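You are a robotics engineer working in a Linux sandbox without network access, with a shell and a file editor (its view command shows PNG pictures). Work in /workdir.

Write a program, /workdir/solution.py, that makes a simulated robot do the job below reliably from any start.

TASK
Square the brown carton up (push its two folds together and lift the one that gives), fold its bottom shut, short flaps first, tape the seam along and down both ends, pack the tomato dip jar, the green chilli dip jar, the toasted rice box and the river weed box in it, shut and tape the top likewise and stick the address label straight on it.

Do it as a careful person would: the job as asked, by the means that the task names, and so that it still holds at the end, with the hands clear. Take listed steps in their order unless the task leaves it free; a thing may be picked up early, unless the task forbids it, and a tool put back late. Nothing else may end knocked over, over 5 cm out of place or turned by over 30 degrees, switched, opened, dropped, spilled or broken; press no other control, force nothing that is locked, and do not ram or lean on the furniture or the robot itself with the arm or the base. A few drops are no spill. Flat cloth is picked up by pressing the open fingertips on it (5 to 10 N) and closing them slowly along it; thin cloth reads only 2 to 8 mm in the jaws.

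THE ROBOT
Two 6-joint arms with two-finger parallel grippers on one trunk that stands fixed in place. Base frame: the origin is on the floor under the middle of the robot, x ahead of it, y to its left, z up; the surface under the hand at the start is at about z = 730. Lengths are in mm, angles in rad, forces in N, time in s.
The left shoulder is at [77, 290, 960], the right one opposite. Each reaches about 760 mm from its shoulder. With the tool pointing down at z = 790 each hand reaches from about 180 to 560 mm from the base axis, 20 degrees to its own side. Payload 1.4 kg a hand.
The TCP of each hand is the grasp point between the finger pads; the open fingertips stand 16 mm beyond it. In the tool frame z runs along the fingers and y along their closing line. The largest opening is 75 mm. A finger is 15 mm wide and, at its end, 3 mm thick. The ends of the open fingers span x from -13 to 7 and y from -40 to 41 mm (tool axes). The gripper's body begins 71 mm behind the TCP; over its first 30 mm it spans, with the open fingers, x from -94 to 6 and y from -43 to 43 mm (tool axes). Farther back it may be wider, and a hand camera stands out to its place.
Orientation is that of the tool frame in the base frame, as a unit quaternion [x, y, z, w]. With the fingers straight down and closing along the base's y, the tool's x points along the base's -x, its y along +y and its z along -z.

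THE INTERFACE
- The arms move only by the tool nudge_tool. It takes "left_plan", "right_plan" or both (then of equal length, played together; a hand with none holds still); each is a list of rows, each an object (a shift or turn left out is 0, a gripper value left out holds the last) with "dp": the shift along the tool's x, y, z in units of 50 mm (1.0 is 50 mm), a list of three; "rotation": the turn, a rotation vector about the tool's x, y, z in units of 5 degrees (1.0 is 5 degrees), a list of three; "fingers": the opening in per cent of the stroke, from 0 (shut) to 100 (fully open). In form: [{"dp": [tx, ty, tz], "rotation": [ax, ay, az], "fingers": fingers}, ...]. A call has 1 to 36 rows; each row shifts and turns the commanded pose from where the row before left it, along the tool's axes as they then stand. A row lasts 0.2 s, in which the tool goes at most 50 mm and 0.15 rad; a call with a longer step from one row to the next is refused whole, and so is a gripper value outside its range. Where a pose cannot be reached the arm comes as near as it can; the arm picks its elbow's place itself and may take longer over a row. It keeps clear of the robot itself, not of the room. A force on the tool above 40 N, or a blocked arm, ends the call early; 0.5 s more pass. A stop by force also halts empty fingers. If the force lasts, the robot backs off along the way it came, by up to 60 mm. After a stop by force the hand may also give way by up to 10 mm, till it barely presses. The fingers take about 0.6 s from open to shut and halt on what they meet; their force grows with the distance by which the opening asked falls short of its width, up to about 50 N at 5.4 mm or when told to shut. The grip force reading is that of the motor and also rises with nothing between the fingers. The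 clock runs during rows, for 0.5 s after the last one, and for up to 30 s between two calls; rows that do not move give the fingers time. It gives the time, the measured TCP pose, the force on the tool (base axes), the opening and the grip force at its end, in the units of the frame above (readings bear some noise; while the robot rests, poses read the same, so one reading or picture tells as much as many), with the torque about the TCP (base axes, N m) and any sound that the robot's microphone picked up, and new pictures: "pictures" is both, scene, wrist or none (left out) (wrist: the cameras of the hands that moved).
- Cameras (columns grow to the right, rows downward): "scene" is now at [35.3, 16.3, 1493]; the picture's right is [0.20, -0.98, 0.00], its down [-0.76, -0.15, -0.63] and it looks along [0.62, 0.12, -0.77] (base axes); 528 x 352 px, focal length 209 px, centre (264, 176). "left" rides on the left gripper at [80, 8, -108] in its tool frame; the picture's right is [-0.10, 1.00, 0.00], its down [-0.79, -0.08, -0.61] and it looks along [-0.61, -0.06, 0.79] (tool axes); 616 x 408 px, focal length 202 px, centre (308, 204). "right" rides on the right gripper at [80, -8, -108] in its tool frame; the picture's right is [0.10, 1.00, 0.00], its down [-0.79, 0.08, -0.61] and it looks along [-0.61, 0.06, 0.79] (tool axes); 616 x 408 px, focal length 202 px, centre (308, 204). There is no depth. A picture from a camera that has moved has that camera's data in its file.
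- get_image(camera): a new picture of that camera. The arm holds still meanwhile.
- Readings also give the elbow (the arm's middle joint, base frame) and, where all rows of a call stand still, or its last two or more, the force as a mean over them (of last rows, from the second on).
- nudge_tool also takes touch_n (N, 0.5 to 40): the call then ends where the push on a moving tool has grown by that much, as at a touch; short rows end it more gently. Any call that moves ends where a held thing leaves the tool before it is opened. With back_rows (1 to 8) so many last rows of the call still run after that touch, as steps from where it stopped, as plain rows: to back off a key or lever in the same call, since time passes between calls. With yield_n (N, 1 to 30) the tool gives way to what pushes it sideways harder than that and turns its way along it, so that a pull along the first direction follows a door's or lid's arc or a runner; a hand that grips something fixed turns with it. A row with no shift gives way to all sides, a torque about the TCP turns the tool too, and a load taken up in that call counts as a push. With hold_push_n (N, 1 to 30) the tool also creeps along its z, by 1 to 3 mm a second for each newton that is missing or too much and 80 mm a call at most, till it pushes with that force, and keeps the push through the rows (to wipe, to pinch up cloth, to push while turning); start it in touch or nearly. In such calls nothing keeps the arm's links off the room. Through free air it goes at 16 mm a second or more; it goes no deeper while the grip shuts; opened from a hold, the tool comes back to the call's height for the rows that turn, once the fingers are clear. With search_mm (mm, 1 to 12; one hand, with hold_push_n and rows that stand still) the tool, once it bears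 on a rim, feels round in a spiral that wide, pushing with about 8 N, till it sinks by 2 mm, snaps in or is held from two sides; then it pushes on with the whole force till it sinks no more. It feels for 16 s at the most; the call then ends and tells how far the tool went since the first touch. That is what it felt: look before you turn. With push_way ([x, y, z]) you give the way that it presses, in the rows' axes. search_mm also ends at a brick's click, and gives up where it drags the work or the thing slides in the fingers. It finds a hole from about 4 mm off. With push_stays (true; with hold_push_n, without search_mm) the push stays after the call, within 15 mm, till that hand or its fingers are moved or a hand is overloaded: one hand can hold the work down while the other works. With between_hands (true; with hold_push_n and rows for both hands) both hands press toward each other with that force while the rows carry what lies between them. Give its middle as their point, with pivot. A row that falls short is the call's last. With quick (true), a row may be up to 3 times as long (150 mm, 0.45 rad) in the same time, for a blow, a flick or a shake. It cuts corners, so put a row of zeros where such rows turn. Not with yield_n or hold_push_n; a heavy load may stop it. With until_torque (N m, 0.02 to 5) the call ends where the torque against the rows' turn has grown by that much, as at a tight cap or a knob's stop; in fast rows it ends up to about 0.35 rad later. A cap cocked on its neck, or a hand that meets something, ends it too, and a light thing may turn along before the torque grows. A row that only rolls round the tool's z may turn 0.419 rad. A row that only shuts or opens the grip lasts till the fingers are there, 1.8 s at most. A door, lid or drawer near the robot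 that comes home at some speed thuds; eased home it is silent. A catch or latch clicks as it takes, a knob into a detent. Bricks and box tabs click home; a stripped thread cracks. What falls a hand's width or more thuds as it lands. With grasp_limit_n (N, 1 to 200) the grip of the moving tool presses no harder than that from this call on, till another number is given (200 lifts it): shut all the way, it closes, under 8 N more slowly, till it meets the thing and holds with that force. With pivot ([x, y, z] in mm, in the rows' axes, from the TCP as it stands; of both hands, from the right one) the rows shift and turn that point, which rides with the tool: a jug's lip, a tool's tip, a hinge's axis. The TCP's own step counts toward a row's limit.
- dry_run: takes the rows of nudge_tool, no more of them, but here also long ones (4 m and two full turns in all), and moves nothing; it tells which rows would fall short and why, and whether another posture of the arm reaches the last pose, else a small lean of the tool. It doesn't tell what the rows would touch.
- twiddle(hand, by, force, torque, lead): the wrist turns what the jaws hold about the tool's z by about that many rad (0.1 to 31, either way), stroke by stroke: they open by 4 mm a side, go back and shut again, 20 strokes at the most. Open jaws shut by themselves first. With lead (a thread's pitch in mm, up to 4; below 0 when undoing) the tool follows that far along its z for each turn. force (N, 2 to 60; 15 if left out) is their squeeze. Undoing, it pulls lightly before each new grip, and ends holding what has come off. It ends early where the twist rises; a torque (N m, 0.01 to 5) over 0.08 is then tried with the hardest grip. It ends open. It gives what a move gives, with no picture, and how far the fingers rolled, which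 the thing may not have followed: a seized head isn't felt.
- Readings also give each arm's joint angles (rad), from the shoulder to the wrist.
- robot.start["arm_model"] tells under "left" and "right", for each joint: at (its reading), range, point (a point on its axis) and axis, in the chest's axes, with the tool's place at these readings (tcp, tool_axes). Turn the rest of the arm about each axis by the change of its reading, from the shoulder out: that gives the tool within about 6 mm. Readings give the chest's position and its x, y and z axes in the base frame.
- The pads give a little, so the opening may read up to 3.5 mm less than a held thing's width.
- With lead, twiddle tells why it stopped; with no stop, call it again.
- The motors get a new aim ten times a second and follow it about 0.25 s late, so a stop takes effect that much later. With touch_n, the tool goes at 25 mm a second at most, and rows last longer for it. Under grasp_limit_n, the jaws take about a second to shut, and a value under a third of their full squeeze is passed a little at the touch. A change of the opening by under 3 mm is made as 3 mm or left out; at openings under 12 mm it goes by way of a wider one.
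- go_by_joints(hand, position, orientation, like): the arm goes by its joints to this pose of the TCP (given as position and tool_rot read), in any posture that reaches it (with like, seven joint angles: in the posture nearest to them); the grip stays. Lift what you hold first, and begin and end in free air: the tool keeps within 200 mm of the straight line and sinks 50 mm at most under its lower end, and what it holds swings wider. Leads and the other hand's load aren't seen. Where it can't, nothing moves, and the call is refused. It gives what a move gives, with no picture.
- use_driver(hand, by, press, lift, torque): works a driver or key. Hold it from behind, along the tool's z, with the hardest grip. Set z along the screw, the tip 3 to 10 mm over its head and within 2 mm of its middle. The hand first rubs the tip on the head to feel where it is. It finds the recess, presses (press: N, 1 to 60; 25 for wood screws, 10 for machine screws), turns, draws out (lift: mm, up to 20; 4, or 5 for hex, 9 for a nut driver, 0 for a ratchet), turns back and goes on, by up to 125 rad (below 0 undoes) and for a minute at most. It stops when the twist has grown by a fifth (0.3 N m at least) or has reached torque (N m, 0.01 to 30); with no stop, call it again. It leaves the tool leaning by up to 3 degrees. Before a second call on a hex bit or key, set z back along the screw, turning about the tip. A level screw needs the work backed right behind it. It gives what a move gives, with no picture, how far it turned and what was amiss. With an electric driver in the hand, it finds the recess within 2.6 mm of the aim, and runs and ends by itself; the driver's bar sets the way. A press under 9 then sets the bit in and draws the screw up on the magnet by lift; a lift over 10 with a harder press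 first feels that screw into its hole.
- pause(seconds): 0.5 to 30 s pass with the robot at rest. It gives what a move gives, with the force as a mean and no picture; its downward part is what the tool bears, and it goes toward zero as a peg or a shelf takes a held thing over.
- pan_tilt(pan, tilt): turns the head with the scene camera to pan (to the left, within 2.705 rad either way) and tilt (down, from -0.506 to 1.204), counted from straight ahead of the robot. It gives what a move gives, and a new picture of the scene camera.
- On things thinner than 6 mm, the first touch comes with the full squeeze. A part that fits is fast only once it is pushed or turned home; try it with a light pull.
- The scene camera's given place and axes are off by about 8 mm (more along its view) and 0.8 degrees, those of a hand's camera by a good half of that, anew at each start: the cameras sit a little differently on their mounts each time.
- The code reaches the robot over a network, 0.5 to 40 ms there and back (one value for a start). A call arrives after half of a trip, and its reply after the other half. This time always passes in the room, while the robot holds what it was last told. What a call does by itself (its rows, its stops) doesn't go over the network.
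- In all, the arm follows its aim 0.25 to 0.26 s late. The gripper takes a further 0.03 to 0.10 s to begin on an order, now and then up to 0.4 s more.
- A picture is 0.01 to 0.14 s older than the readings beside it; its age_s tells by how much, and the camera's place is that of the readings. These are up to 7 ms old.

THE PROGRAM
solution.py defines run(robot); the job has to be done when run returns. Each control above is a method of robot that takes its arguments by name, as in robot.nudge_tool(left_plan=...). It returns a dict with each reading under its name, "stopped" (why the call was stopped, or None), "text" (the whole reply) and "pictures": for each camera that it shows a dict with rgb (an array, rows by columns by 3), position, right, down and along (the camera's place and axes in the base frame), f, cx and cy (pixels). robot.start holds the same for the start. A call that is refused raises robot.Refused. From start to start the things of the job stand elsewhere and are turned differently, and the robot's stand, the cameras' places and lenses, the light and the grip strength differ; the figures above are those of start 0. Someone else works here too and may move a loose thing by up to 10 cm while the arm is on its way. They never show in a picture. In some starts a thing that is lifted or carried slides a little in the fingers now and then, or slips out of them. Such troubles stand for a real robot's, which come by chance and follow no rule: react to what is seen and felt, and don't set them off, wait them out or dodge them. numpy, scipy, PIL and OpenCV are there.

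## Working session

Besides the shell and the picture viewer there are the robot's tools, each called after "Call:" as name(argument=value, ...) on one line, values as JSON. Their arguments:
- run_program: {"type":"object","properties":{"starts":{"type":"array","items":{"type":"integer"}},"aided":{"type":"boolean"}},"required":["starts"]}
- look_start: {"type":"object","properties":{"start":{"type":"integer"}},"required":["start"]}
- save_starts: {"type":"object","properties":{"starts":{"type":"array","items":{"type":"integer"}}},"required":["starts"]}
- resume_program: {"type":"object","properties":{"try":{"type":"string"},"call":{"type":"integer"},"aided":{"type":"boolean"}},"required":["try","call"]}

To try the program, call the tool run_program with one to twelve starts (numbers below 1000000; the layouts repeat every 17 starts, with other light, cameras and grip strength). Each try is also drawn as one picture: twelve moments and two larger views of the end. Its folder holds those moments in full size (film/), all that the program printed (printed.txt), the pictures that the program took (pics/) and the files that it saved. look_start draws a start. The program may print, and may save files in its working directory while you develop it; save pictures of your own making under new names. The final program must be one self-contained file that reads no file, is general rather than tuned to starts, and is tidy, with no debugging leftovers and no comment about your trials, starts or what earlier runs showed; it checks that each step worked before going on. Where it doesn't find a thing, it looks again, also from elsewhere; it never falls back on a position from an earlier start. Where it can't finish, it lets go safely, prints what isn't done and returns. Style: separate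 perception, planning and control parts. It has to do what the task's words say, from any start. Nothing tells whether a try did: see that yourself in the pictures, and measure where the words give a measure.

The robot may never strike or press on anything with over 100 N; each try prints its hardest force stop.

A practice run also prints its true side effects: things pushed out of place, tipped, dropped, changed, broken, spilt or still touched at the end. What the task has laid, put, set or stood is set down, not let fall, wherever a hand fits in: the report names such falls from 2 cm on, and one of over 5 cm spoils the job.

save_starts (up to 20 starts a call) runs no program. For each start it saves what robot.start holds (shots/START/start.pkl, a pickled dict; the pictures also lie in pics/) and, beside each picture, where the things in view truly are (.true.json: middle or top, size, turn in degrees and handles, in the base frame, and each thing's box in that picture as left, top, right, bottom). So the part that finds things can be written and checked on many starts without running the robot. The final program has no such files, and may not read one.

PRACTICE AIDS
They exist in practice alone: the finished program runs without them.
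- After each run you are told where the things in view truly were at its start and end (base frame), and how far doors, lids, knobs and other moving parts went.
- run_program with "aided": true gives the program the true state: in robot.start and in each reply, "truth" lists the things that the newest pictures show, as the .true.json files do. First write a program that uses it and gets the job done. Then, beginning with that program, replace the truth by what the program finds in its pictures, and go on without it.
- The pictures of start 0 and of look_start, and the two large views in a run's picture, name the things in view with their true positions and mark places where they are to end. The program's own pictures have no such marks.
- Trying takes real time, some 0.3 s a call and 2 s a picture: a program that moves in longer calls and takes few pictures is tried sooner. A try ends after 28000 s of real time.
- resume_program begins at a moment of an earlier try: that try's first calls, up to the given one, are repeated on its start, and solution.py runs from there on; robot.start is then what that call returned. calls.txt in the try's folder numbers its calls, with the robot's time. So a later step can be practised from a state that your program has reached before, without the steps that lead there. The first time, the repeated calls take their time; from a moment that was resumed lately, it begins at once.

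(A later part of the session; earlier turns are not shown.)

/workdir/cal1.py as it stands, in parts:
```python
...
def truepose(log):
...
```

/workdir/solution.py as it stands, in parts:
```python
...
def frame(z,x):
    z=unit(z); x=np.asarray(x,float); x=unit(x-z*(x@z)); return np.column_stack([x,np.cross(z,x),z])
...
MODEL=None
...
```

```bash
cd /workdir
mkdir -p src; cat > src/10_geometry.py <<'E'
import cv2
import numpy as np
from scipy.ndimage import map_coordinates
from scipy.spatial.transform import Rotation

# ======================================================================
# Geometry: poses, the arm's kinematics and the shapes of the things
# ======================================================================

TABLE = 730.0
X, Y, Z = np.eye(3)


def vec(*values):
    return np.array(values, float)


def unit(v):
    return np.asarray(v, float) / np.linalg.norm(v)


def turn(axis, angle):
    """Rotation matrix about a unit axis, the angle in radians."""
    x, y, z = axis
    c, s = np.cos(angle), np.sin(angle)
    k = 1 - c
    return np.array([[c + x * x * k, x * y * k - z * s, x * z * k + y * s],
                     [y * x * k + z * s, c + y * y * k, y * z * k - x * s],
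                     [z * x * k - y * s, z * y * k + x * s, c + z * z * k]])


def rx(degrees):
    return turn(X, np.radians(degrees))


def ry(degrees):
    return turn(Y, np.radians(degrees))


def rz(degrees):
    return turn(Z, np.radians(degrees))


def exp_rot(v):
    angle = np.sqrt(v @ v)
    return turn(v / angle, angle) if angle > 1e-12 else np.eye(3)


def log_rot(R):
    v = vec(R[2, 1] - R[1, 2], R[0, 2] - R[2, 0], R[1, 0] - R[0, 1]) / 2
    s, c = np.sqrt(v @ v), (np.trace(R) - 1) / 2
    if c < -0.99:
        return Rotation.from_matrix(R).as_rotvec()
    return v * (np.arctan2(s, c) / s) if s > 1e-12 else v


def cross(a, b):
    return a[..., [1, 2, 0]] * b[..., [2, 0, 1]] - a[..., [2, 0, 1]] * b[..., [1, 2, 0]]


def wrap(degrees, period=360):
    return (degrees + period / 2) % period - period / 2


def axes(z, x):
    """The frame whose z is given and whose x is nearest to the given one."""
    z = unit(z)
    x = unit(x - z * (x @ z))
    return np.column_stack([x, cross(z, x), z])


def down(yaw=0, pitch=0, roll=0):
    """Fingers down, pitched forward, headed by yaw and rolled about themselves."""
    return rz(yaw) @ ry(-pitch) @ np.diag([-1.0, 1, -1]) @ rz(roll)


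class Pose:
    def __init__(self, p=(0, 0, 0), R=np.eye(3)):
        self.p, self.R = np.array(p, float), R

    def __mul__(self, other):
        return Pose(self.p + self.R @ other.p, self.R @ other.R)

    def __call__(self, points):
        return np.asarray(points, float) @ self.R.T + self.p

    def inverse(self):
        return Pose(-self.R.T @ self.p, self.R.T)

    def local(self, points):
        return (np.asarray(points, float) - self.p) @ self.R

    def moved(self, shift):
        return Pose(self.p + shift, self.R)

    def turned(self, R, about):
        return Pose(about + R @ (self.p - about), R @ self.R)

    def towards(self, other, part):
        R = self.R @ exp_rot(log_rot(self.R.T @ other.R) * part)
        return Pose(self.p + (other.p - self.p) * part, R)

    def gap(self, other):
        """Distance in mm and angle in radians to another pose."""
        return np.linalg.norm(other.p - self.p), np.linalg.norm(log_rot(self.R.T @ other.R))


def on_table(x, y, yaw, height=0.0):
    return Pose((x, y, TABLE + height), rz(yaw))


def heading(v):
    return np.degrees(np.arctan2(v[1], v[0]))


FINGERTIP = vec(0, 0, 16)


def tip_pose(point, R, tip=FINGERTIP):
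    """The tool pose that puts a point of the tool at a place."""
    return Pose(point - R @ tip, R)


class Chain:
    """An arm's kinematics as its motors tell them."""
    JOINTS = [0, 1, 3, 4, 5, 6]

    def __init__(self, model, chest):
        self.rest = np.array(model["at"])[self.JOINTS]
        self.low, self.high = np.array(model["range"])[self.JOINTS].T
        self.points = chest(np.array(model["point"])[self.JOINTS])
        self.axes = np.array([chest.R @ unit(model["axis"][j]) for j in self.JOINTS])
        tool_axes = Rotation.from_matrix(np.array(model["tool_axes"]).T).as_matrix()
        self.tool = chest * Pose(model["tcp"], tool_axes)

    def links(self, q):
        """The tool's pose, and a point and the direction of each joint's axis."""
        R, t = np.eye(3), np.zeros(3)
        points, directions = np.empty((6, 3)), np.empty((6, 3))
        for j in range(6):
            points[j], directions[j] = R @ self.points[j] + t, R @ self.axes[j]
            R = R @ turn(self.axes[j], q[j] - self.rest[j])
            t = points[j] - R @ self.points[j]
        return Pose(t, R) * self.tool, points, directions

    def forward(self, q):
        return self.links(q)[0]

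    def inverse(self, pose, q, low=None, high=None):
        """Joint angles for a pose, sought from q, and by how much they miss it."""
        low, high = (self.low, self.high) if low is None else (low, high)
        q, miss = np.array(q, float), np.inf
        for _ in range(40):
            tool, points, directions = self.links(q)
            error = np.concatenate([pose.p - tool.p, 200 * log_rot(pose.R @ tool.R.T)])
            before, miss = miss, np.sqrt(error @ error)
            if miss < 0.02 or abs(before - miss) < 1e-3 * miss:
                break
            J = np.hstack([cross(directions, tool.p - points), 200 * directions]).T
            step = np.linalg.solve(J.T @ J + 30 * np.eye(6), J.T @ error)
            q = np.clip(q + step * min(1, 0.5 / np.abs(step).max()), low, high)
        return q, miss


class ArmModel:
    """The true arm: the chain with its calibration, its flex and its camera's mount."""
    STIFFNESS = vec(80, 80, 80, 10.5, 10.5, 10.5)
    FLEX = 0.15 / STIFFNESS
    SAG = np.radians([0, 0.3, 0.4, 1.0, 1.0, 0])
    SPREAD = np.concatenate([np.radians([0.6, 0.5, 0.9, 3.5, 2.5, 1.3]), [20] * 3,
                             [4] * 3, np.radians([0.6] * 3)])

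    def __init__(self, chain, mount):
        self.chain, self.given_mount = chain, mount
        self.calibration = np.zeros(15)

    def sag(self, q):
        tool, points, directions = self.chain.links(q)
        lever = -cross(directions, tool((-40, 0, -110)) - points)[:, 2]
        lever[:3] -= cross(directions, (points[2] + points[3]) / 2 - points)[:3, 2]
        return self.SAG * lever / 300

    def true_joints(self, q_read):
        return q_read + self.calibration[:6] + self.sag(q_read)

    def read_joints(self, q):
        return q - self.calibration[:6] - self.sag(q)

    def links(self, q):
        tool, points, directions = self.chain.links(q)
        shift = self.calibration[6:9]
        return tool.moved(shift), points + shift, directions

    def forward(self, q):
        return self.links(q)[0]

    def inverse(self, pose, q, margin=0.02):
        offset = self.calibration[:6]
        low = self.chain.low + np.maximum(offset, 0) + margin
        high = self.chain.high + np.minimum(offset, 0) - margin
        return self.chain.inverse(pose.moved(-self.calibration[6:9]), q, low, high)

    def torques(self, q, force, at=(0, 0, 0)):
        """Joint torques with which a point of the tool exerts a force."""
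        tool, points, directions = self.links(q)
        return cross(directions, tool(at) - points) @ np.asarray(force, float) / 1000

    def mount(self, calibration=None):
        c = self.calibration if calibration is None else calibration
        return self.given_mount * Pose(c[9:12], exp_rot(c[12:15]))

    def camera(self, q_sagged, calibration):
        tool = self.chain.forward(q_sagged + calibration[:6]).moved(calibration[6:9])
        return tool * self.mount(calibration)
E
cat > src/20_perception.py <<'E'


# ======================================================================
# Perception
# ======================================================================

class View:
    """One picture, with the camera's pose (x right, y down, z ahead)."""

    def __init__(self, name, picture):
        self.name, self.rgb = name, np.asarray(picture["rgb"])
        self.f, self.centre = picture["f"], vec(picture["cx"], picture["cy"])
        R = np.array([picture["right"], picture["down"], picture["along"]], float).T
        self.given = Pose(picture["position"], Rotation.from_matrix(R).as_matrix())
        self.pose, self.q, self.tool, self.opening = self.given, None, None, None
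        self.cache = {}

    def project(self, points, pose=None):
        local = (pose or self.pose).local(points)
        depth = local[..., 2]
        return local[..., :2] / np.maximum(depth, 1)[..., None] * self.f + self.centre, depth

    def rays(self, pixels):
        flat = (np.asarray(pixels, float) - self.centre) / self.f
        return np.concatenate([flat, np.ones_like(flat[..., :1])], -1) @ self.pose.R.T

    def at_height(self, pixels, z):
        rays = self.rays(pixels)
        return self.pose.p + rays * ((z - self.pose.p[2]) / rays[..., 2:])

    def sample(self, image, pixels, order=1, outside=np.nan):
        return map_coordinates(image, [pixels[..., 1] - 0.5, pixels[..., 0] - 0.5],
                               order=order, cval=outside)

    def cached(self, key, make):
        if key not in self.cache:
            self.cache[key] = make()
        return self.cache[key]

    def warmth(self):
        """Red over green and blue: high on lit card, low on all around it."""
        return self.cached("warmth", lambda: cv2.GaussianBlur(
            self.rgb.astype(np.float32) @ np.float32([1, -0.5, -0.5]), (0, 0), 0.7))

    def hands(self):
        """Where the dark grey grippers may be in the picture."""
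        def make():
            rgb = self.rgb.astype(np.float32)
            dark = (rgb.max(2) < 80) & (rgb.max(2) - rgb.min(2) < 16)
            dark = cv2.morphologyEx(dark.astype(np.uint8), cv2.MORPH_OPEN, np.ones((6, 6)))
            return cv2.dilate(dark, np.ones((9, 9)))
        return self.cached("hands", make)


class Edges:
    """Points on edges, with each edge's direction and the side that is outside."""

    def __init__(self, points, along, outward):
        self.points, self.along, self.outward = points, along, outward

    @staticmethod
    def of_segments(segments, spacing=4.0):
        rows = []
        for a, b, outward in segments:
            a, b = vec(*a), vec(*b)
            count = max(2, int(np.linalg.norm(b - a) / spacing))
            rows += [(p, unit(b - a), outward) for p in np.linspace(a, b, count)]
        return Edges(*np.array(rows, float).transpose(1, 0, 2))

    def placed(self, pose):
        return Edges(pose(self.points), self.along @ pose.R.T, self.outward @ pose.R.T)

    def subset(self, keep):
        return Edges(self.points[keep], self.along[keep], self.outward[keep])


def edge_normals(view, pose, edges):
    pixels, depth = view.project(edges.points, pose)
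    along = view.project(edges.points + edges.along, pose)[0] - pixels
    normals = along[:, ::-1] * (1, -1) / np.maximum(np.linalg.norm(along, axis=1), 1e-6)[:, None]
    outward = view.project(edges.points + edges.outward, pose)[0] - pixels
    normals *= np.where((outward * normals).sum(1) < 0, -1, 1)[:, None]
    return pixels, normals, depth


def strongest_step(steps, offsets):
    """Place and height of each row's peak, between samples."""
    rows = np.arange(len(steps))
    k = np.clip(steps.argmax(1), 1, len(offsets) - 2)
    a, b, c = steps[rows, k - 1], steps[rows, k], steps[rows, k + 1]
    return offsets[k] + 0.25 * np.clip((a - c) / np.minimum(a - 2 * b + c, -1e-6), -2, 2), b


def find_warm_edges(view, pose, edges, reach):
    """Seek, across each edge, the place where lit card ends."""
    pixels, normals, depth = edge_normals(view, pose, edges)
    offsets = np.arange(-reach - 1, reach + 1.01, 0.5)
    line = pixels[:, None] + offsets[None, :, None] * normals[:, None]
    profile = view.sample(view.warmth(), line)
    steps = np.nan_to_num(profile[:, :-4] - profile[:, 4:])
    steps *= view.sample(view.hands(), line[:, 2:-2], 0, 1) == 0
    shift, height = strongest_step(steps, offsets[2:-2])
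    return pixels + shift[:, None] * normals, normals, (height > 14) & (depth > 30)


def pixel_gradients(view, pose, points, normals):
    """How a point's picture moves along its normal as the point moves in the room."""
    local = pose.local(points)
    depth = np.maximum(local[:, 2:], 1)
    along = -(normals * local[:, :2]).sum(1, keepdims=True) / depth
    return np.hstack([normals, along]) * view.f / depth @ pose.R.T


def camera_jacobian(pose, points, gradients):
    """Derivatives by the camera's shift and turn, both in base axes."""
    return np.hstack([-gradients, -cross(points - pose.p, gradients)])


def twist(before, after):
    return np.concatenate([after.p - before.p, log_rot(after.R @ before.R.T)])


def twisted(pose, change):
    return Pose(pose.p + change[:3], exp_rot(change[3:]) @ pose.R)


def flat_outline():
    """The outline of the flat carton's upper face, in the carton's frame."""
    segments = [((-105, -40, 7), (-105, 40, 7), -X), ((255, -44, 12.4), (255, 44, 12.4), X)]
    for s in (1, -1):
        segments += [((-101.5, s * 52, 7), (-101.5, s * 116, 7), -X),
                     ((251.5, s * 52, 12.4), (251.5, s * 119, 12.4), X),
                     ((52, s * 123.5, 12.4), (247, s * 123.5, 12.4), s * Y),
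                     ((-97, s * 120, 7.3), (38, s * 120, 12.2), s * Y)]
    return Edges.of_segments(segments)


def match_outline(view, edges, spread, reaches):
    """Shift and turn one camera till known edges fit its picture.

    Returns the camera's pose and the edge points with where they were found.
    """
    change, prior = np.zeros(6), np.diag(1 / spread ** 2)
    for reach in reaches:
        targets, normals, found = find_warm_edges(view, twisted(view.pose, change), edges, reach)
        for _ in range(4):
            pose = twisted(view.pose, change)
            errors = ((view.project(edges.points, pose)[0] - targets) * normals).sum(1)
            J = camera_jacobian(pose, edges.points, pixel_gradients(view, pose, edges.points, normals))
            weights = found / (1 + (errors / max(0.5, reach / 5)) ** 2) * (0.03 if reach > 10 else 2)
            change -= np.linalg.solve(J.T @ (J * weights[:, None]) + prior,
                                      J.T @ (weights * errors) + prior @ change)
    return twisted(view.pose, change), targets, normals, found, found & (np.abs(errors) < 1)


def shut_fingertip(view):
    """The pixel of the shut fingers' tip, or None."""
    guess = view.project(view.tool((5, 0, 16)))[0].astype(int)
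    left, top = guess - (22, 22)
    patch = view.rgb[top:top + 56, left:left + 45].astype(np.float32).max(2)
    finger = np.percentile(patch[-6:], 15)
    ground = np.median(patch[:12])
    if ground < finger + 50 or np.percentile(patch[:8], 2) < (ground + finger) / 2:
        return None
    cover = np.clip((ground - patch) / (ground - finger), 0, 1)
    count, labels = cv2.connectedComponents((cover > 0.5).astype(np.uint8))
    blob = labels == labels[-1, np.argmax(cv2.blur(cover, (9, 1))[-1])]
    row = np.argmax(blob.any(1))
    if not 6 < row < 42 or blob[row + 8].sum() > 16:
        return None
    columns = np.nonzero(blob[row + 1:row + 7])[1]
    column = int(round(columns.mean()))
    return vec(left + columns.mean() + 0.5, top + row + 2 - cover[row - 2:row + 2, column].sum())


class Calibration:
    """Fits both arms' errors and all cameras' mounts to views of the flat carton."""
    SCENE_SPREAD = np.concatenate([[6, 6, 14], np.radians([0.8] * 3)])
    VIEW_SPREAD = np.concatenate([[0.7] * 3, np.radians([0.15] * 3)])
    SEEN_TIP = vec(5.0, 0, 16)

    def __init__(self, models):
        self.models, self.scene = models, np.zeros(6)
        self.slices = {"left": slice(0, 15), "right": slice(15, 30), "scene": slice(30, 36)}

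    def camera(self, view, values=None):
        if view.name == "scene":
            values = self.scene if values is None else values
            return view.given * Pose(values[:3], exp_rot(values[3:]))
        model = self.models[view.name]
        return model.camera(view.q, model.calibration if values is None else values)

    def fit(self, views, place):
        """Calibrate; place is the carton's (x, y, yaw). Returns it and the usable views' count."""
        outline = flat_outline()
        tips = {hand: [shut_fingertip(v) for v in views if v.name == hand and v.opening < 1]
                for hand in self.models}
        x = np.concatenate([self.models["left"].calibration, self.models["right"].calibration,
                            self.scene, place])
        for rough in (True, False, False):
            edges, matches = outline.placed(on_table(*x[36:])), []
            for view in views:
                view.pose = self.camera(view)
                if rough:
                    match = match_outline(view, edges, vec(15, 15, 15, 0.06, 0.06, 0.06),
                                          (40, 30, 20, 12, 8, 5, 3, 3))
                else:
                    match = match_outline(view, edges, vec(3, 3, 3, 0.01, 0.01, 0.01), (8, 5, 3, 3))
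                _, targets, normals, found, good = match
                if good.sum() > max(50, 0.8 * found.sum()):
                    matches.append((view, outline.points[good], targets[good], normals[good]))
            for _ in range(5):
                x -= self.step(x, matches, tips)
            for hand, model in self.models.items():
                model.calibration = x[self.slices[hand]].copy()
            self.scene = x[self.slices["scene"]].copy()
        return x[36:], {name: sum(m[0].name == name for m in matches) for name in self.slices}

    def step(self, x, matches, tips):
        spread = np.concatenate([ArmModel.SPREAD, ArmModel.SPREAD, self.SCENE_SPREAD])
        H = np.diag(np.concatenate([1 / spread ** 2, [1e-6] * 3]))
        g = np.concatenate([x[:36] / spread ** 2, np.zeros(3)])
        carton = on_table(*x[36:])
        for view, local, targets, normals in matches:
            part = self.slices[view.name]
            pose, points = self.camera(view, x[part]), carton(local)
            errors = ((view.project(points, pose)[0] - targets) * normals).sum(1)
            gradients = pixel_gradients(view, pose, points, normals)
            by_camera = camera_jacobian(pose, points, gradients)
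            J = np.zeros((len(points), len(x)))
            J[:, part] = by_camera @ self.derivative(
                lambda values: twist(pose, self.camera(view, values)), x[part])
            J[:, 36:38] = gradients[:, :2]
            J[:, 38] = np.radians(cross(points - carton.p, gradients)[:, 2])
            noise = by_camera * self.VIEW_SPREAD
            W = np.linalg.inv(noise @ noise.T + 0.6 ** 2 * np.eye(len(points)))
            W /= 1 + max(0, errors @ W @ errors / len(points) - 0.5)
            H += J.T @ W @ J
            g += J.T @ W @ errors
        for hand, model in self.models.items():
            part = self.slices[hand]
            found = [tip for tip in tips[hand] if tip is not None]
            view = next((m[0] for m in matches if m[0].name == hand), None)

            def extra(values):
                home = vec(0, 0.45, 1.45, 1.25, 1.57, 0)
                shift = model.chain.forward(home + values[:6]).p - model.chain.forward(home).p
                errors = (shift + values[6:9]) / 4
                if view is None or len(found) < 2:
                    return errors
                pixel = view.project(self.SEEN_TIP, model.mount(values))[0]
                return np.concatenate([errors, (pixel - np.median(found, 0)) / 0.7])
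            J = self.derivative(extra, x[part])
            H[part, part] += J.T @ J
            g[part] += J.T @ extra(x[part])
        return np.linalg.solve(H, g)

    @staticmethod
    def derivative(function, values, h=1e-4):
        at = function(values)
        return np.array([(function(values + h * e) - at) / h for e in np.eye(len(values))]).T
E
cat > src/40_control.py <<'E'


# ======================================================================
# Control
# ======================================================================

class Trouble(Exception):
    """A step did not work."""


class Arm:
    """One arm's state: what it was told, and where it truly is."""

    def __init__(self, name, start):
        self.name = name
        chest = Pose(start["chest position"], np.array(start["chest axes"], float).T)
        chain = Chain(start["arm_model"][name], chest)
        reading = self.reading(start)
        self.model = ArmModel(chain, reading.inverse() * View(name, start["pictures"][name]).given)
        self.read(start)
        self.fingers = 100 * min(1, self.width / 75)
        self.forget_command()

    def reading(self, reply):
        rotation = Rotation.from_quat(reply[self.name + "_tool_rot"]).as_matrix()
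        return Pose(reply[self.name + "_position"], rotation)

    def read(self, reply):
        chain = self.model.chain
        q = np.array(reply[self.name + "_joint angles"])[chain.JOINTS]
        self.read_pose = self.reading(reply)
        self.q_read = q + np.clip(chain.inverse(self.read_pose, q)[0] - q, -0.001, 0.001)
        self.force = np.array(reply[self.name + "_ft_force"], float)
        self.width = reply[self.name + "_grip_width"]

    def forget_command(self):
        """Take the arm's present place for its command."""
        self.command, self.q_command = self.read_pose, self.q_read
        self.q_goal = self.model.true_joints(self.q_read)
        self.lead = np.zeros(6)
        self.trim = np.zeros(6)

    @property
    def q_flexed(self):
        """The read joints, with the links' flex under the present load."""
        model = self.model
        load = (self.q_command - self.q_read) * model.STIFFNESS
        load -= np.clip(load, -0.04 * model.STIFFNESS ** 0.6, 0.04 * model.STIFFNESS ** 0.6)
        return self.q_read + model.sag(self.q_read) - load * model.FLEX

    @property
    def q(self):
        return self.q_flexed + self.model.calibration[:6]

    @property
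    def pose(self):
        return self.model.forward(self.q)

    @property
    def goal(self):
        return self.model.forward(self.q_goal)

    @property
    def lag(self):
        """From where the tool is to where it should be."""
        return self.goal.p - self.pose.p


class Go:
    """A waypoint: a pose or joint angles, the opening in mm, and a force to exert."""

    def __init__(self, to=None, opening=None, push=None, at=FINGERTIP):
        self.to, self.opening, self.push, self.at = to, opening, push, at


class Rig:
    """Moves the arms in true coordinates and takes calibrated pictures."""

    def __init__(self, robot):
        self.robot = robot
        self.left, self.right = Arm("left", robot.start), Arm("right", robot.start)
        self.arms = {"left": self.left, "right": self.right}
        self.calibration = Calibration({name: arm.model for name, arm in self.arms.items()})

    def call(self, control, **arguments):
        try:
            reply = getattr(self.robot, control)(**arguments)
        except self.robot.Refused as refusal:
            raise Trouble(f"the robot refused a call: {refusal}") from None
        if "left_position" in reply:
            for arm in self.arms.values():
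                arm.read(reply)
        return reply

    def look(self, camera):
        view = View(camera, self.call("get_image", camera=camera)["pictures"][camera])
        if camera in self.arms:
            arm = self.arms[camera]
            view.q, view.tool, view.opening = arm.q_flexed, arm.pose, arm.width
        view.pose = self.calibration.camera(view)
        return view

    def move(self, left=None, right=None, speed=150, spin=0.6, rest=0, **options):
        """Lead one or both arms through waypoints together. Returns why it stopped, if it did."""
        ways = {arm: way if isinstance(way, list) else [way]
                for arm, way in ((self.left, left), (self.right, right)) if way is not None}
        steps = {arm: [(arm.q_goal, arm.lead, arm.fingers)] for arm in ways}
        for i in range(max(map(len, ways.values()))):
            legs = {arm: way[i] if i < len(way) else Go() for arm, way in ways.items()}
            legs = {arm: leg if isinstance(leg, Go) else Go(leg) for arm, leg in legs.items()}
            count = max(self.rows_needed(arm, steps[arm][-1], leg, speed / 5, spin / 5)
                        for arm, leg in legs.items())
            for arm, leg in legs.items():
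                steps[arm] += self.interpolate(arm, steps[arm][-1], leg, count)
        steps = {arm: rows[1:] + rows[-1:] * rest for arm, rows in steps.items()}
        for first in range(0, len(next(iter(steps.values()))), 36):
            stopped = self.play({arm: rows[first:first + 36] for arm, rows in steps.items()}, options)
            if stopped:
                return stopped
        return None

    @staticmethod
    def lead_for(arm, q, leg, lead):
        if leg.push is None:
            return lead
        return arm.model.torques(q, leg.push, leg.at) * (1 / arm.model.STIFFNESS + arm.model.FLEX)

    def rows_needed(self, arm, before, leg, shift, angle):
        q, lead, _ = before
        model, here = arm.model, arm.model.forward(q)
        if isinstance(leg.to, np.ndarray):
            poses = [model.forward(q + (leg.to - q) * part) for part in np.linspace(0, 1, 9)]
            length, turned = 8 * np.max([a.gap(b) for a, b in zip(poses, poses[1:])], 0)
        else:
            length, turned = here.gap(leg.to or here)
        more = model.forward(q + lead).gap(model.forward(q + self.lead_for(arm, q, leg, lead)))
        return max(1, int(np.ceil(max((length + more[0]) / shift, (turned + more[1]) / angle) - 1e-6)))

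    def interpolate(self, arm, before, leg, count):
        first, lead, fingers = before
        here, q, rows = arm.model.forward(first), first, []
        if leg.opening is not None:
            fingers = float(np.clip(leg.opening / 0.75, 0, 100))
        for part in np.arange(1, count + 1) / count:
            if isinstance(leg.to, Pose):
                q, miss = arm.model.inverse(here.towards(leg.to, part), q, margin=0)
                if miss > 6:
                    raise Trouble(f"the {arm.name} hand cannot reach a place")
            elif leg.to is not None:
                q = first + (leg.to - first) * part
            rows.append((q, lead + (self.lead_for(arm, q, leg, lead) - lead) * part, fingers))
        return rows

    def play(self, steps, options):
        plans, ends = {}, {}
        for arm, rows in steps.items():
            plan, command, fingers, chain = [], arm.command, arm.fingers, arm.model.chain
            for q, lead, opening in rows:
                q_command = np.clip(arm.model.read_joints(q) + lead + arm.trim,
                                    chain.low + 0.003, chain.high - 0.003)
                pose = chain.forward(q_command)
                length, angle = command.gap(pose)
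                pose = command.towards(pose, min(1, 49 / (length + 1e-6), 0.148 / (angle + 1e-6)))
                step = command.inverse() * pose
                plan.append({"dp": (step.p / 50).tolist(),
                             "rotation": (np.degrees(log_rot(step.R)) / 5).tolist()})
                if opening != fingers:
                    plan[-1]["fingers"] = fingers = opening
                command = pose
            plans[arm.name + "_plan"], ends[arm] = plan, (command, q_command, *rows[-1])
        reply = self.call("nudge_tool", **plans, **options)
        for arm, end in ends.items():
            arm.command, arm.q_command, arm.q_goal, arm.lead, arm.fingers = end
            if reply["stopped"]:
                arm.forget_command()
        return reply["stopped"]

    def settle(self, *arms, within=1.0, tries=3):
        """In free air, make up for friction and load till the tools are at their goals."""
        for _ in range(tries):
            late = [arm for arm in arms if np.linalg.norm(arm.lag) > within]
            if not late:
                return
            for arm in late:
                arm.trim = np.clip(arm.trim + 0.9 * (arm.q_goal - arm.q), -0.2, 0.2)
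            self.move(**{arm.name: Go() for arm in late})

    def grip(self, arm, opening, **options):
        return self.move(**{arm.name: Go(opening=opening)}, rest=1, **options)
E
cat > cal3.py <<'E'
exec(open('src/10_geometry.py').read()+open('src/20_perception.py').read()+open('src/40_control.py').read())
import pickle,time,sys
from cal1 import truepose
np.set_printoptions(precision=2,suppress=True,linewidth=200)
for s in (5,11,13):
    st=pickle.load(open(f'shots/{s}/start.pkl','rb')); log=pickle.load(open(f'runs/012_start{s}/log.pkl','rb'))
    o,R=truepose(log); place=vec(o[0],o[1],heading(R[:,0]))
    res=[]
    for sel in (slice(None),slice(0,None,3),slice(1,None,3)):
        A={h:Arm(h,st) for h in ('left','right')}; C=Calibration({h:a.model for h,a in A.items()}); views=[]
        for r in log[1:][sel]+log[-1:]:
            for h,p in r['pictures'].items():
                v=View(h,p)
                if h!='scene':
                    m=A[h].model; q=m.chain.inverse(Pose(*r['p'+h[0]]),r['q'+h[0]])[0]; v.q=q+m.sag(q); v.opening=0; v.tool=m.forward(q)
                views.append(v)
        t=time.time(); pl,n=C.fit(views,place+(6,-6,1)); print(s,pl-place,n,round(time.time()-t,1))
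        o=[]
        for h,a in A.items():
            c=a.model.calibration
            if sel==slice(None):
                tips=np.array([t for t in [shut_fingertip(v) for v in views if v.name==h] if t is not None])
                print('  ',h,np.degrees(c[:6]),c[6:12],np.degrees(c[12:]),len(tips),tips.std(0),np.median(tips,0)-views[2].project(C.SEEN_TIP,a.model.mount())[0])
            for P in (Pose((430,-60,760),down(0,20)),Pose((430,-100,900),down(0,80,90))):
                q=a.model.chain.inverse(P,a.q_read)[0]; o.append(on_table(*pl).local(a.model.forward(a.model.true_joints(q)).p))
        res.append(o)
        if sel==slice(None): pickle.dump(dict(left=A['left'].model.calibration,right=A['right'].model.calibration,scene=C.scene,place=pl,true=place),open(f'calib{s}.pkl','wb'))
    print('   diff',np.linalg.norm(np.array(res[1:])-res[0],axis=2).ravel())
E
python3 cal3.py
```

```text
5 [-4.89 -2.49  0.26] {'left': 26, 'right': 26, 'scene': 3} 4.8
   left [-0.52 -0.74 -0.29  0.21 -0.3  -2.56] [-5.05 -7.22 -2.56 -2.   -3.92 -6.21] [-0.01 -0.5   0.77] 17 [0.63 0.33] [-0.41  0.08]
   right [ 0.08 -1.09  0.28  4.66 -1.02 -1.75] [17.37 -4.72 -4.83 -1.19 -0.63  2.27] [ 0.01  0.06 -0.04] 17 [3.28 6.73] [-0.24  0.55]
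5 [-4.76 -2.84  0.19] {'left': 9, 'right': 9, 'scene': 1} 1.7
5 [-5.23 -2.03  0.22] {'left': 9, 'right': 9, 'scene': 1} 1.7
   diff [0.91 0.43 0.71 0.82 1.   1.28 0.86 1.84]
11 [-4.62  0.16  0.49] {'left': 24, 'right': 26, 'scene': 3} 4.9
   left [ 0.22 -0.79 -0.94  2.96  2.98 -1.  ] [ 4.81 -8.04 -7.23  2.02 -2.9  -6.09] [-0.79 -0.27  0.82] 13 [2.5  1.06] [-0.84  0.25]
   right [-0.17 -0.91  0.67 -2.53 -0.83  0.56] [-9.81 -0.57  4.15 -0.49 -3.18 -5.4 ] [0.27 0.15 0.43] 18 [0.14 0.3 ] [-0.09 -0.52]
11 [-3.99  0.53  0.57] {'left': 9, 'right': 9, 'scene': 1} 1.8
11 [-3.79 -0.86  0.29] {'left': 7, 'right': 9, 'scene': 2} 1.7
   diff [1.39 1.58 1.47 2.9  3.02 3.57 1.11 1.38]
13 [-7.12  6.11  0.53] {'left': 26, 'right': 26, 'scene': 3} 5.1
   left [ 0.54 -0.38 -0.95  0.66  1.32  1.92] [1.08 0.78 1.42 1.42 6.86 2.09] [-0.22 -0.72  1.75] 14 [0.68 3.64] [-2.67 -0.62]
   right [ 0.13 -1.3   0.71 -3.12 -0.78  0.76] [-13.1    3.17   2.62  -0.57   1.41   1.55] [-0.21 -0.47  0.38] 19 [2.   0.59] [-0.35  0.39]
13 [-4.96  7.05  0.26] {'left': 9, 'right': 9, 'scene': 1} 1.8
13 [-6.93  3.74  0.61] {'left': 9, 'right': 9, 'scene': 1} 1.9
   diff [3.9  4.19 1.79 6.43 2.58 8.09 1.86 1.5 ]
```

```bash
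cd /workdir && ls -la . src runs | head -100
```

```text
.:
total 224
drwxr-xr-x  7 agent agent   4096 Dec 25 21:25 .
drwxr-xr-x 22 root  root    4096 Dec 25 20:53 ..
-rw-r--r--  1 agent agent 111077 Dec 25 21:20 cal1.pkl
-rw-r--r--  1 agent agent   4304 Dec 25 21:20 cal1.py
-rw-r--r--  1 agent agent   2114 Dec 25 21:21 cal2.py
-rw-r--r--  1 agent agent   1884 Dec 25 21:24 cal3.py
-rw-r--r--  1 agent agent    646 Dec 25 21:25 calib11.pkl
-rw-r--r--  1 agent agent    646 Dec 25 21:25 calib13.pkl
-rw-r--r--  1 agent agent    646 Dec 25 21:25 calib5.pkl
-rw-r--r--  1 agent agent    442 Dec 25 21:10 crop.py
-rw-r--r--  1 agent agent   5858 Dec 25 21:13 dev.py
-rw-r--r--  1 agent agent   1644 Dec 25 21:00 kin.py
-rw-r--r--  1 agent agent    588 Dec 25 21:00 mont.py
drwxr-xr-x  2 agent agent   4096 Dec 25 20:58 pics
drwxr-xr-x 15 agent agent   4096 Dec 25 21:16 runs
drwxr-xr-x 19 agent agent   4096 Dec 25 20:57 shots
-rw-r--r--  1 agent agent   8710 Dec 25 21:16 solution.py
drwxr-xr-x  2 agent agent   4096 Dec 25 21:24 src
drwxr-xr-x  3 agent agent   4096 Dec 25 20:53 start0
-rw-r--r--  1 agent agent    624 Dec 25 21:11 stiff.py
-rw-r--r--  1 agent agent    842 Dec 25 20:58 summ.py
-rw-r--r--  1 agent agent   1306 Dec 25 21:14 view.py
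-rw-r--r--  1 agent agent   1208 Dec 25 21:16 x.py
-rw-r--r--  1 agent agent   1731 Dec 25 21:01 x1.py

runs:
total 60
drwxr-xr-x 15 agent agent 4096 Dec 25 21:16 .
drwxr-xr-x  7 agent agent 4096 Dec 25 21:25 ..
drwxr-xr-x  3 agent agent 4096 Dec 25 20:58 002_start11
drwxr-xr-x  4 agent agent 4096 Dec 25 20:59 003_start11
drwxr-xr-x  4 agent agent 4096 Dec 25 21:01 004_start11
drwxr-xr-x  4 agent agent 4096 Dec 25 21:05 005_start11
drwxr-xr-x  4 agent agent 4096 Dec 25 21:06 006_start5
drwxr-xr-x  4 agent agent 4096 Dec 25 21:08 007_start5
drwxr-xr-x  4 agent agent 4096 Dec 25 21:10 008_start5
drwxr-xr-x  4 agent agent 4096 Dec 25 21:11 009_start5
drwxr-xr-x  4 agent agent 4096 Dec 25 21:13 010_start5
drwxr-xr-x  4 agent agent 4096 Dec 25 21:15 011_start5
drwxr-xr-x  4 agent agent 4096 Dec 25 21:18 012_start11
drwxr-xr-x  4 agent agent 4096 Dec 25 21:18 012_start13
drwxr-xr-x  4 agent agent 4096 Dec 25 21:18 012_start5

src:
total 44
drwxr-xr-x 2 agent agent  4096 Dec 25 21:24 .
drwxr-xr-x 7 agent agent  4096 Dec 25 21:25 ..
-rw-r--r-- 1 agent agent  7362 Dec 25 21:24 10_geometry.py
-rw-r--r-- 1 agent agent 12293 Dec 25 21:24 20_perception.py
-rw-r--r-- 1 agent agent  8394 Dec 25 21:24 40_control.py
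```

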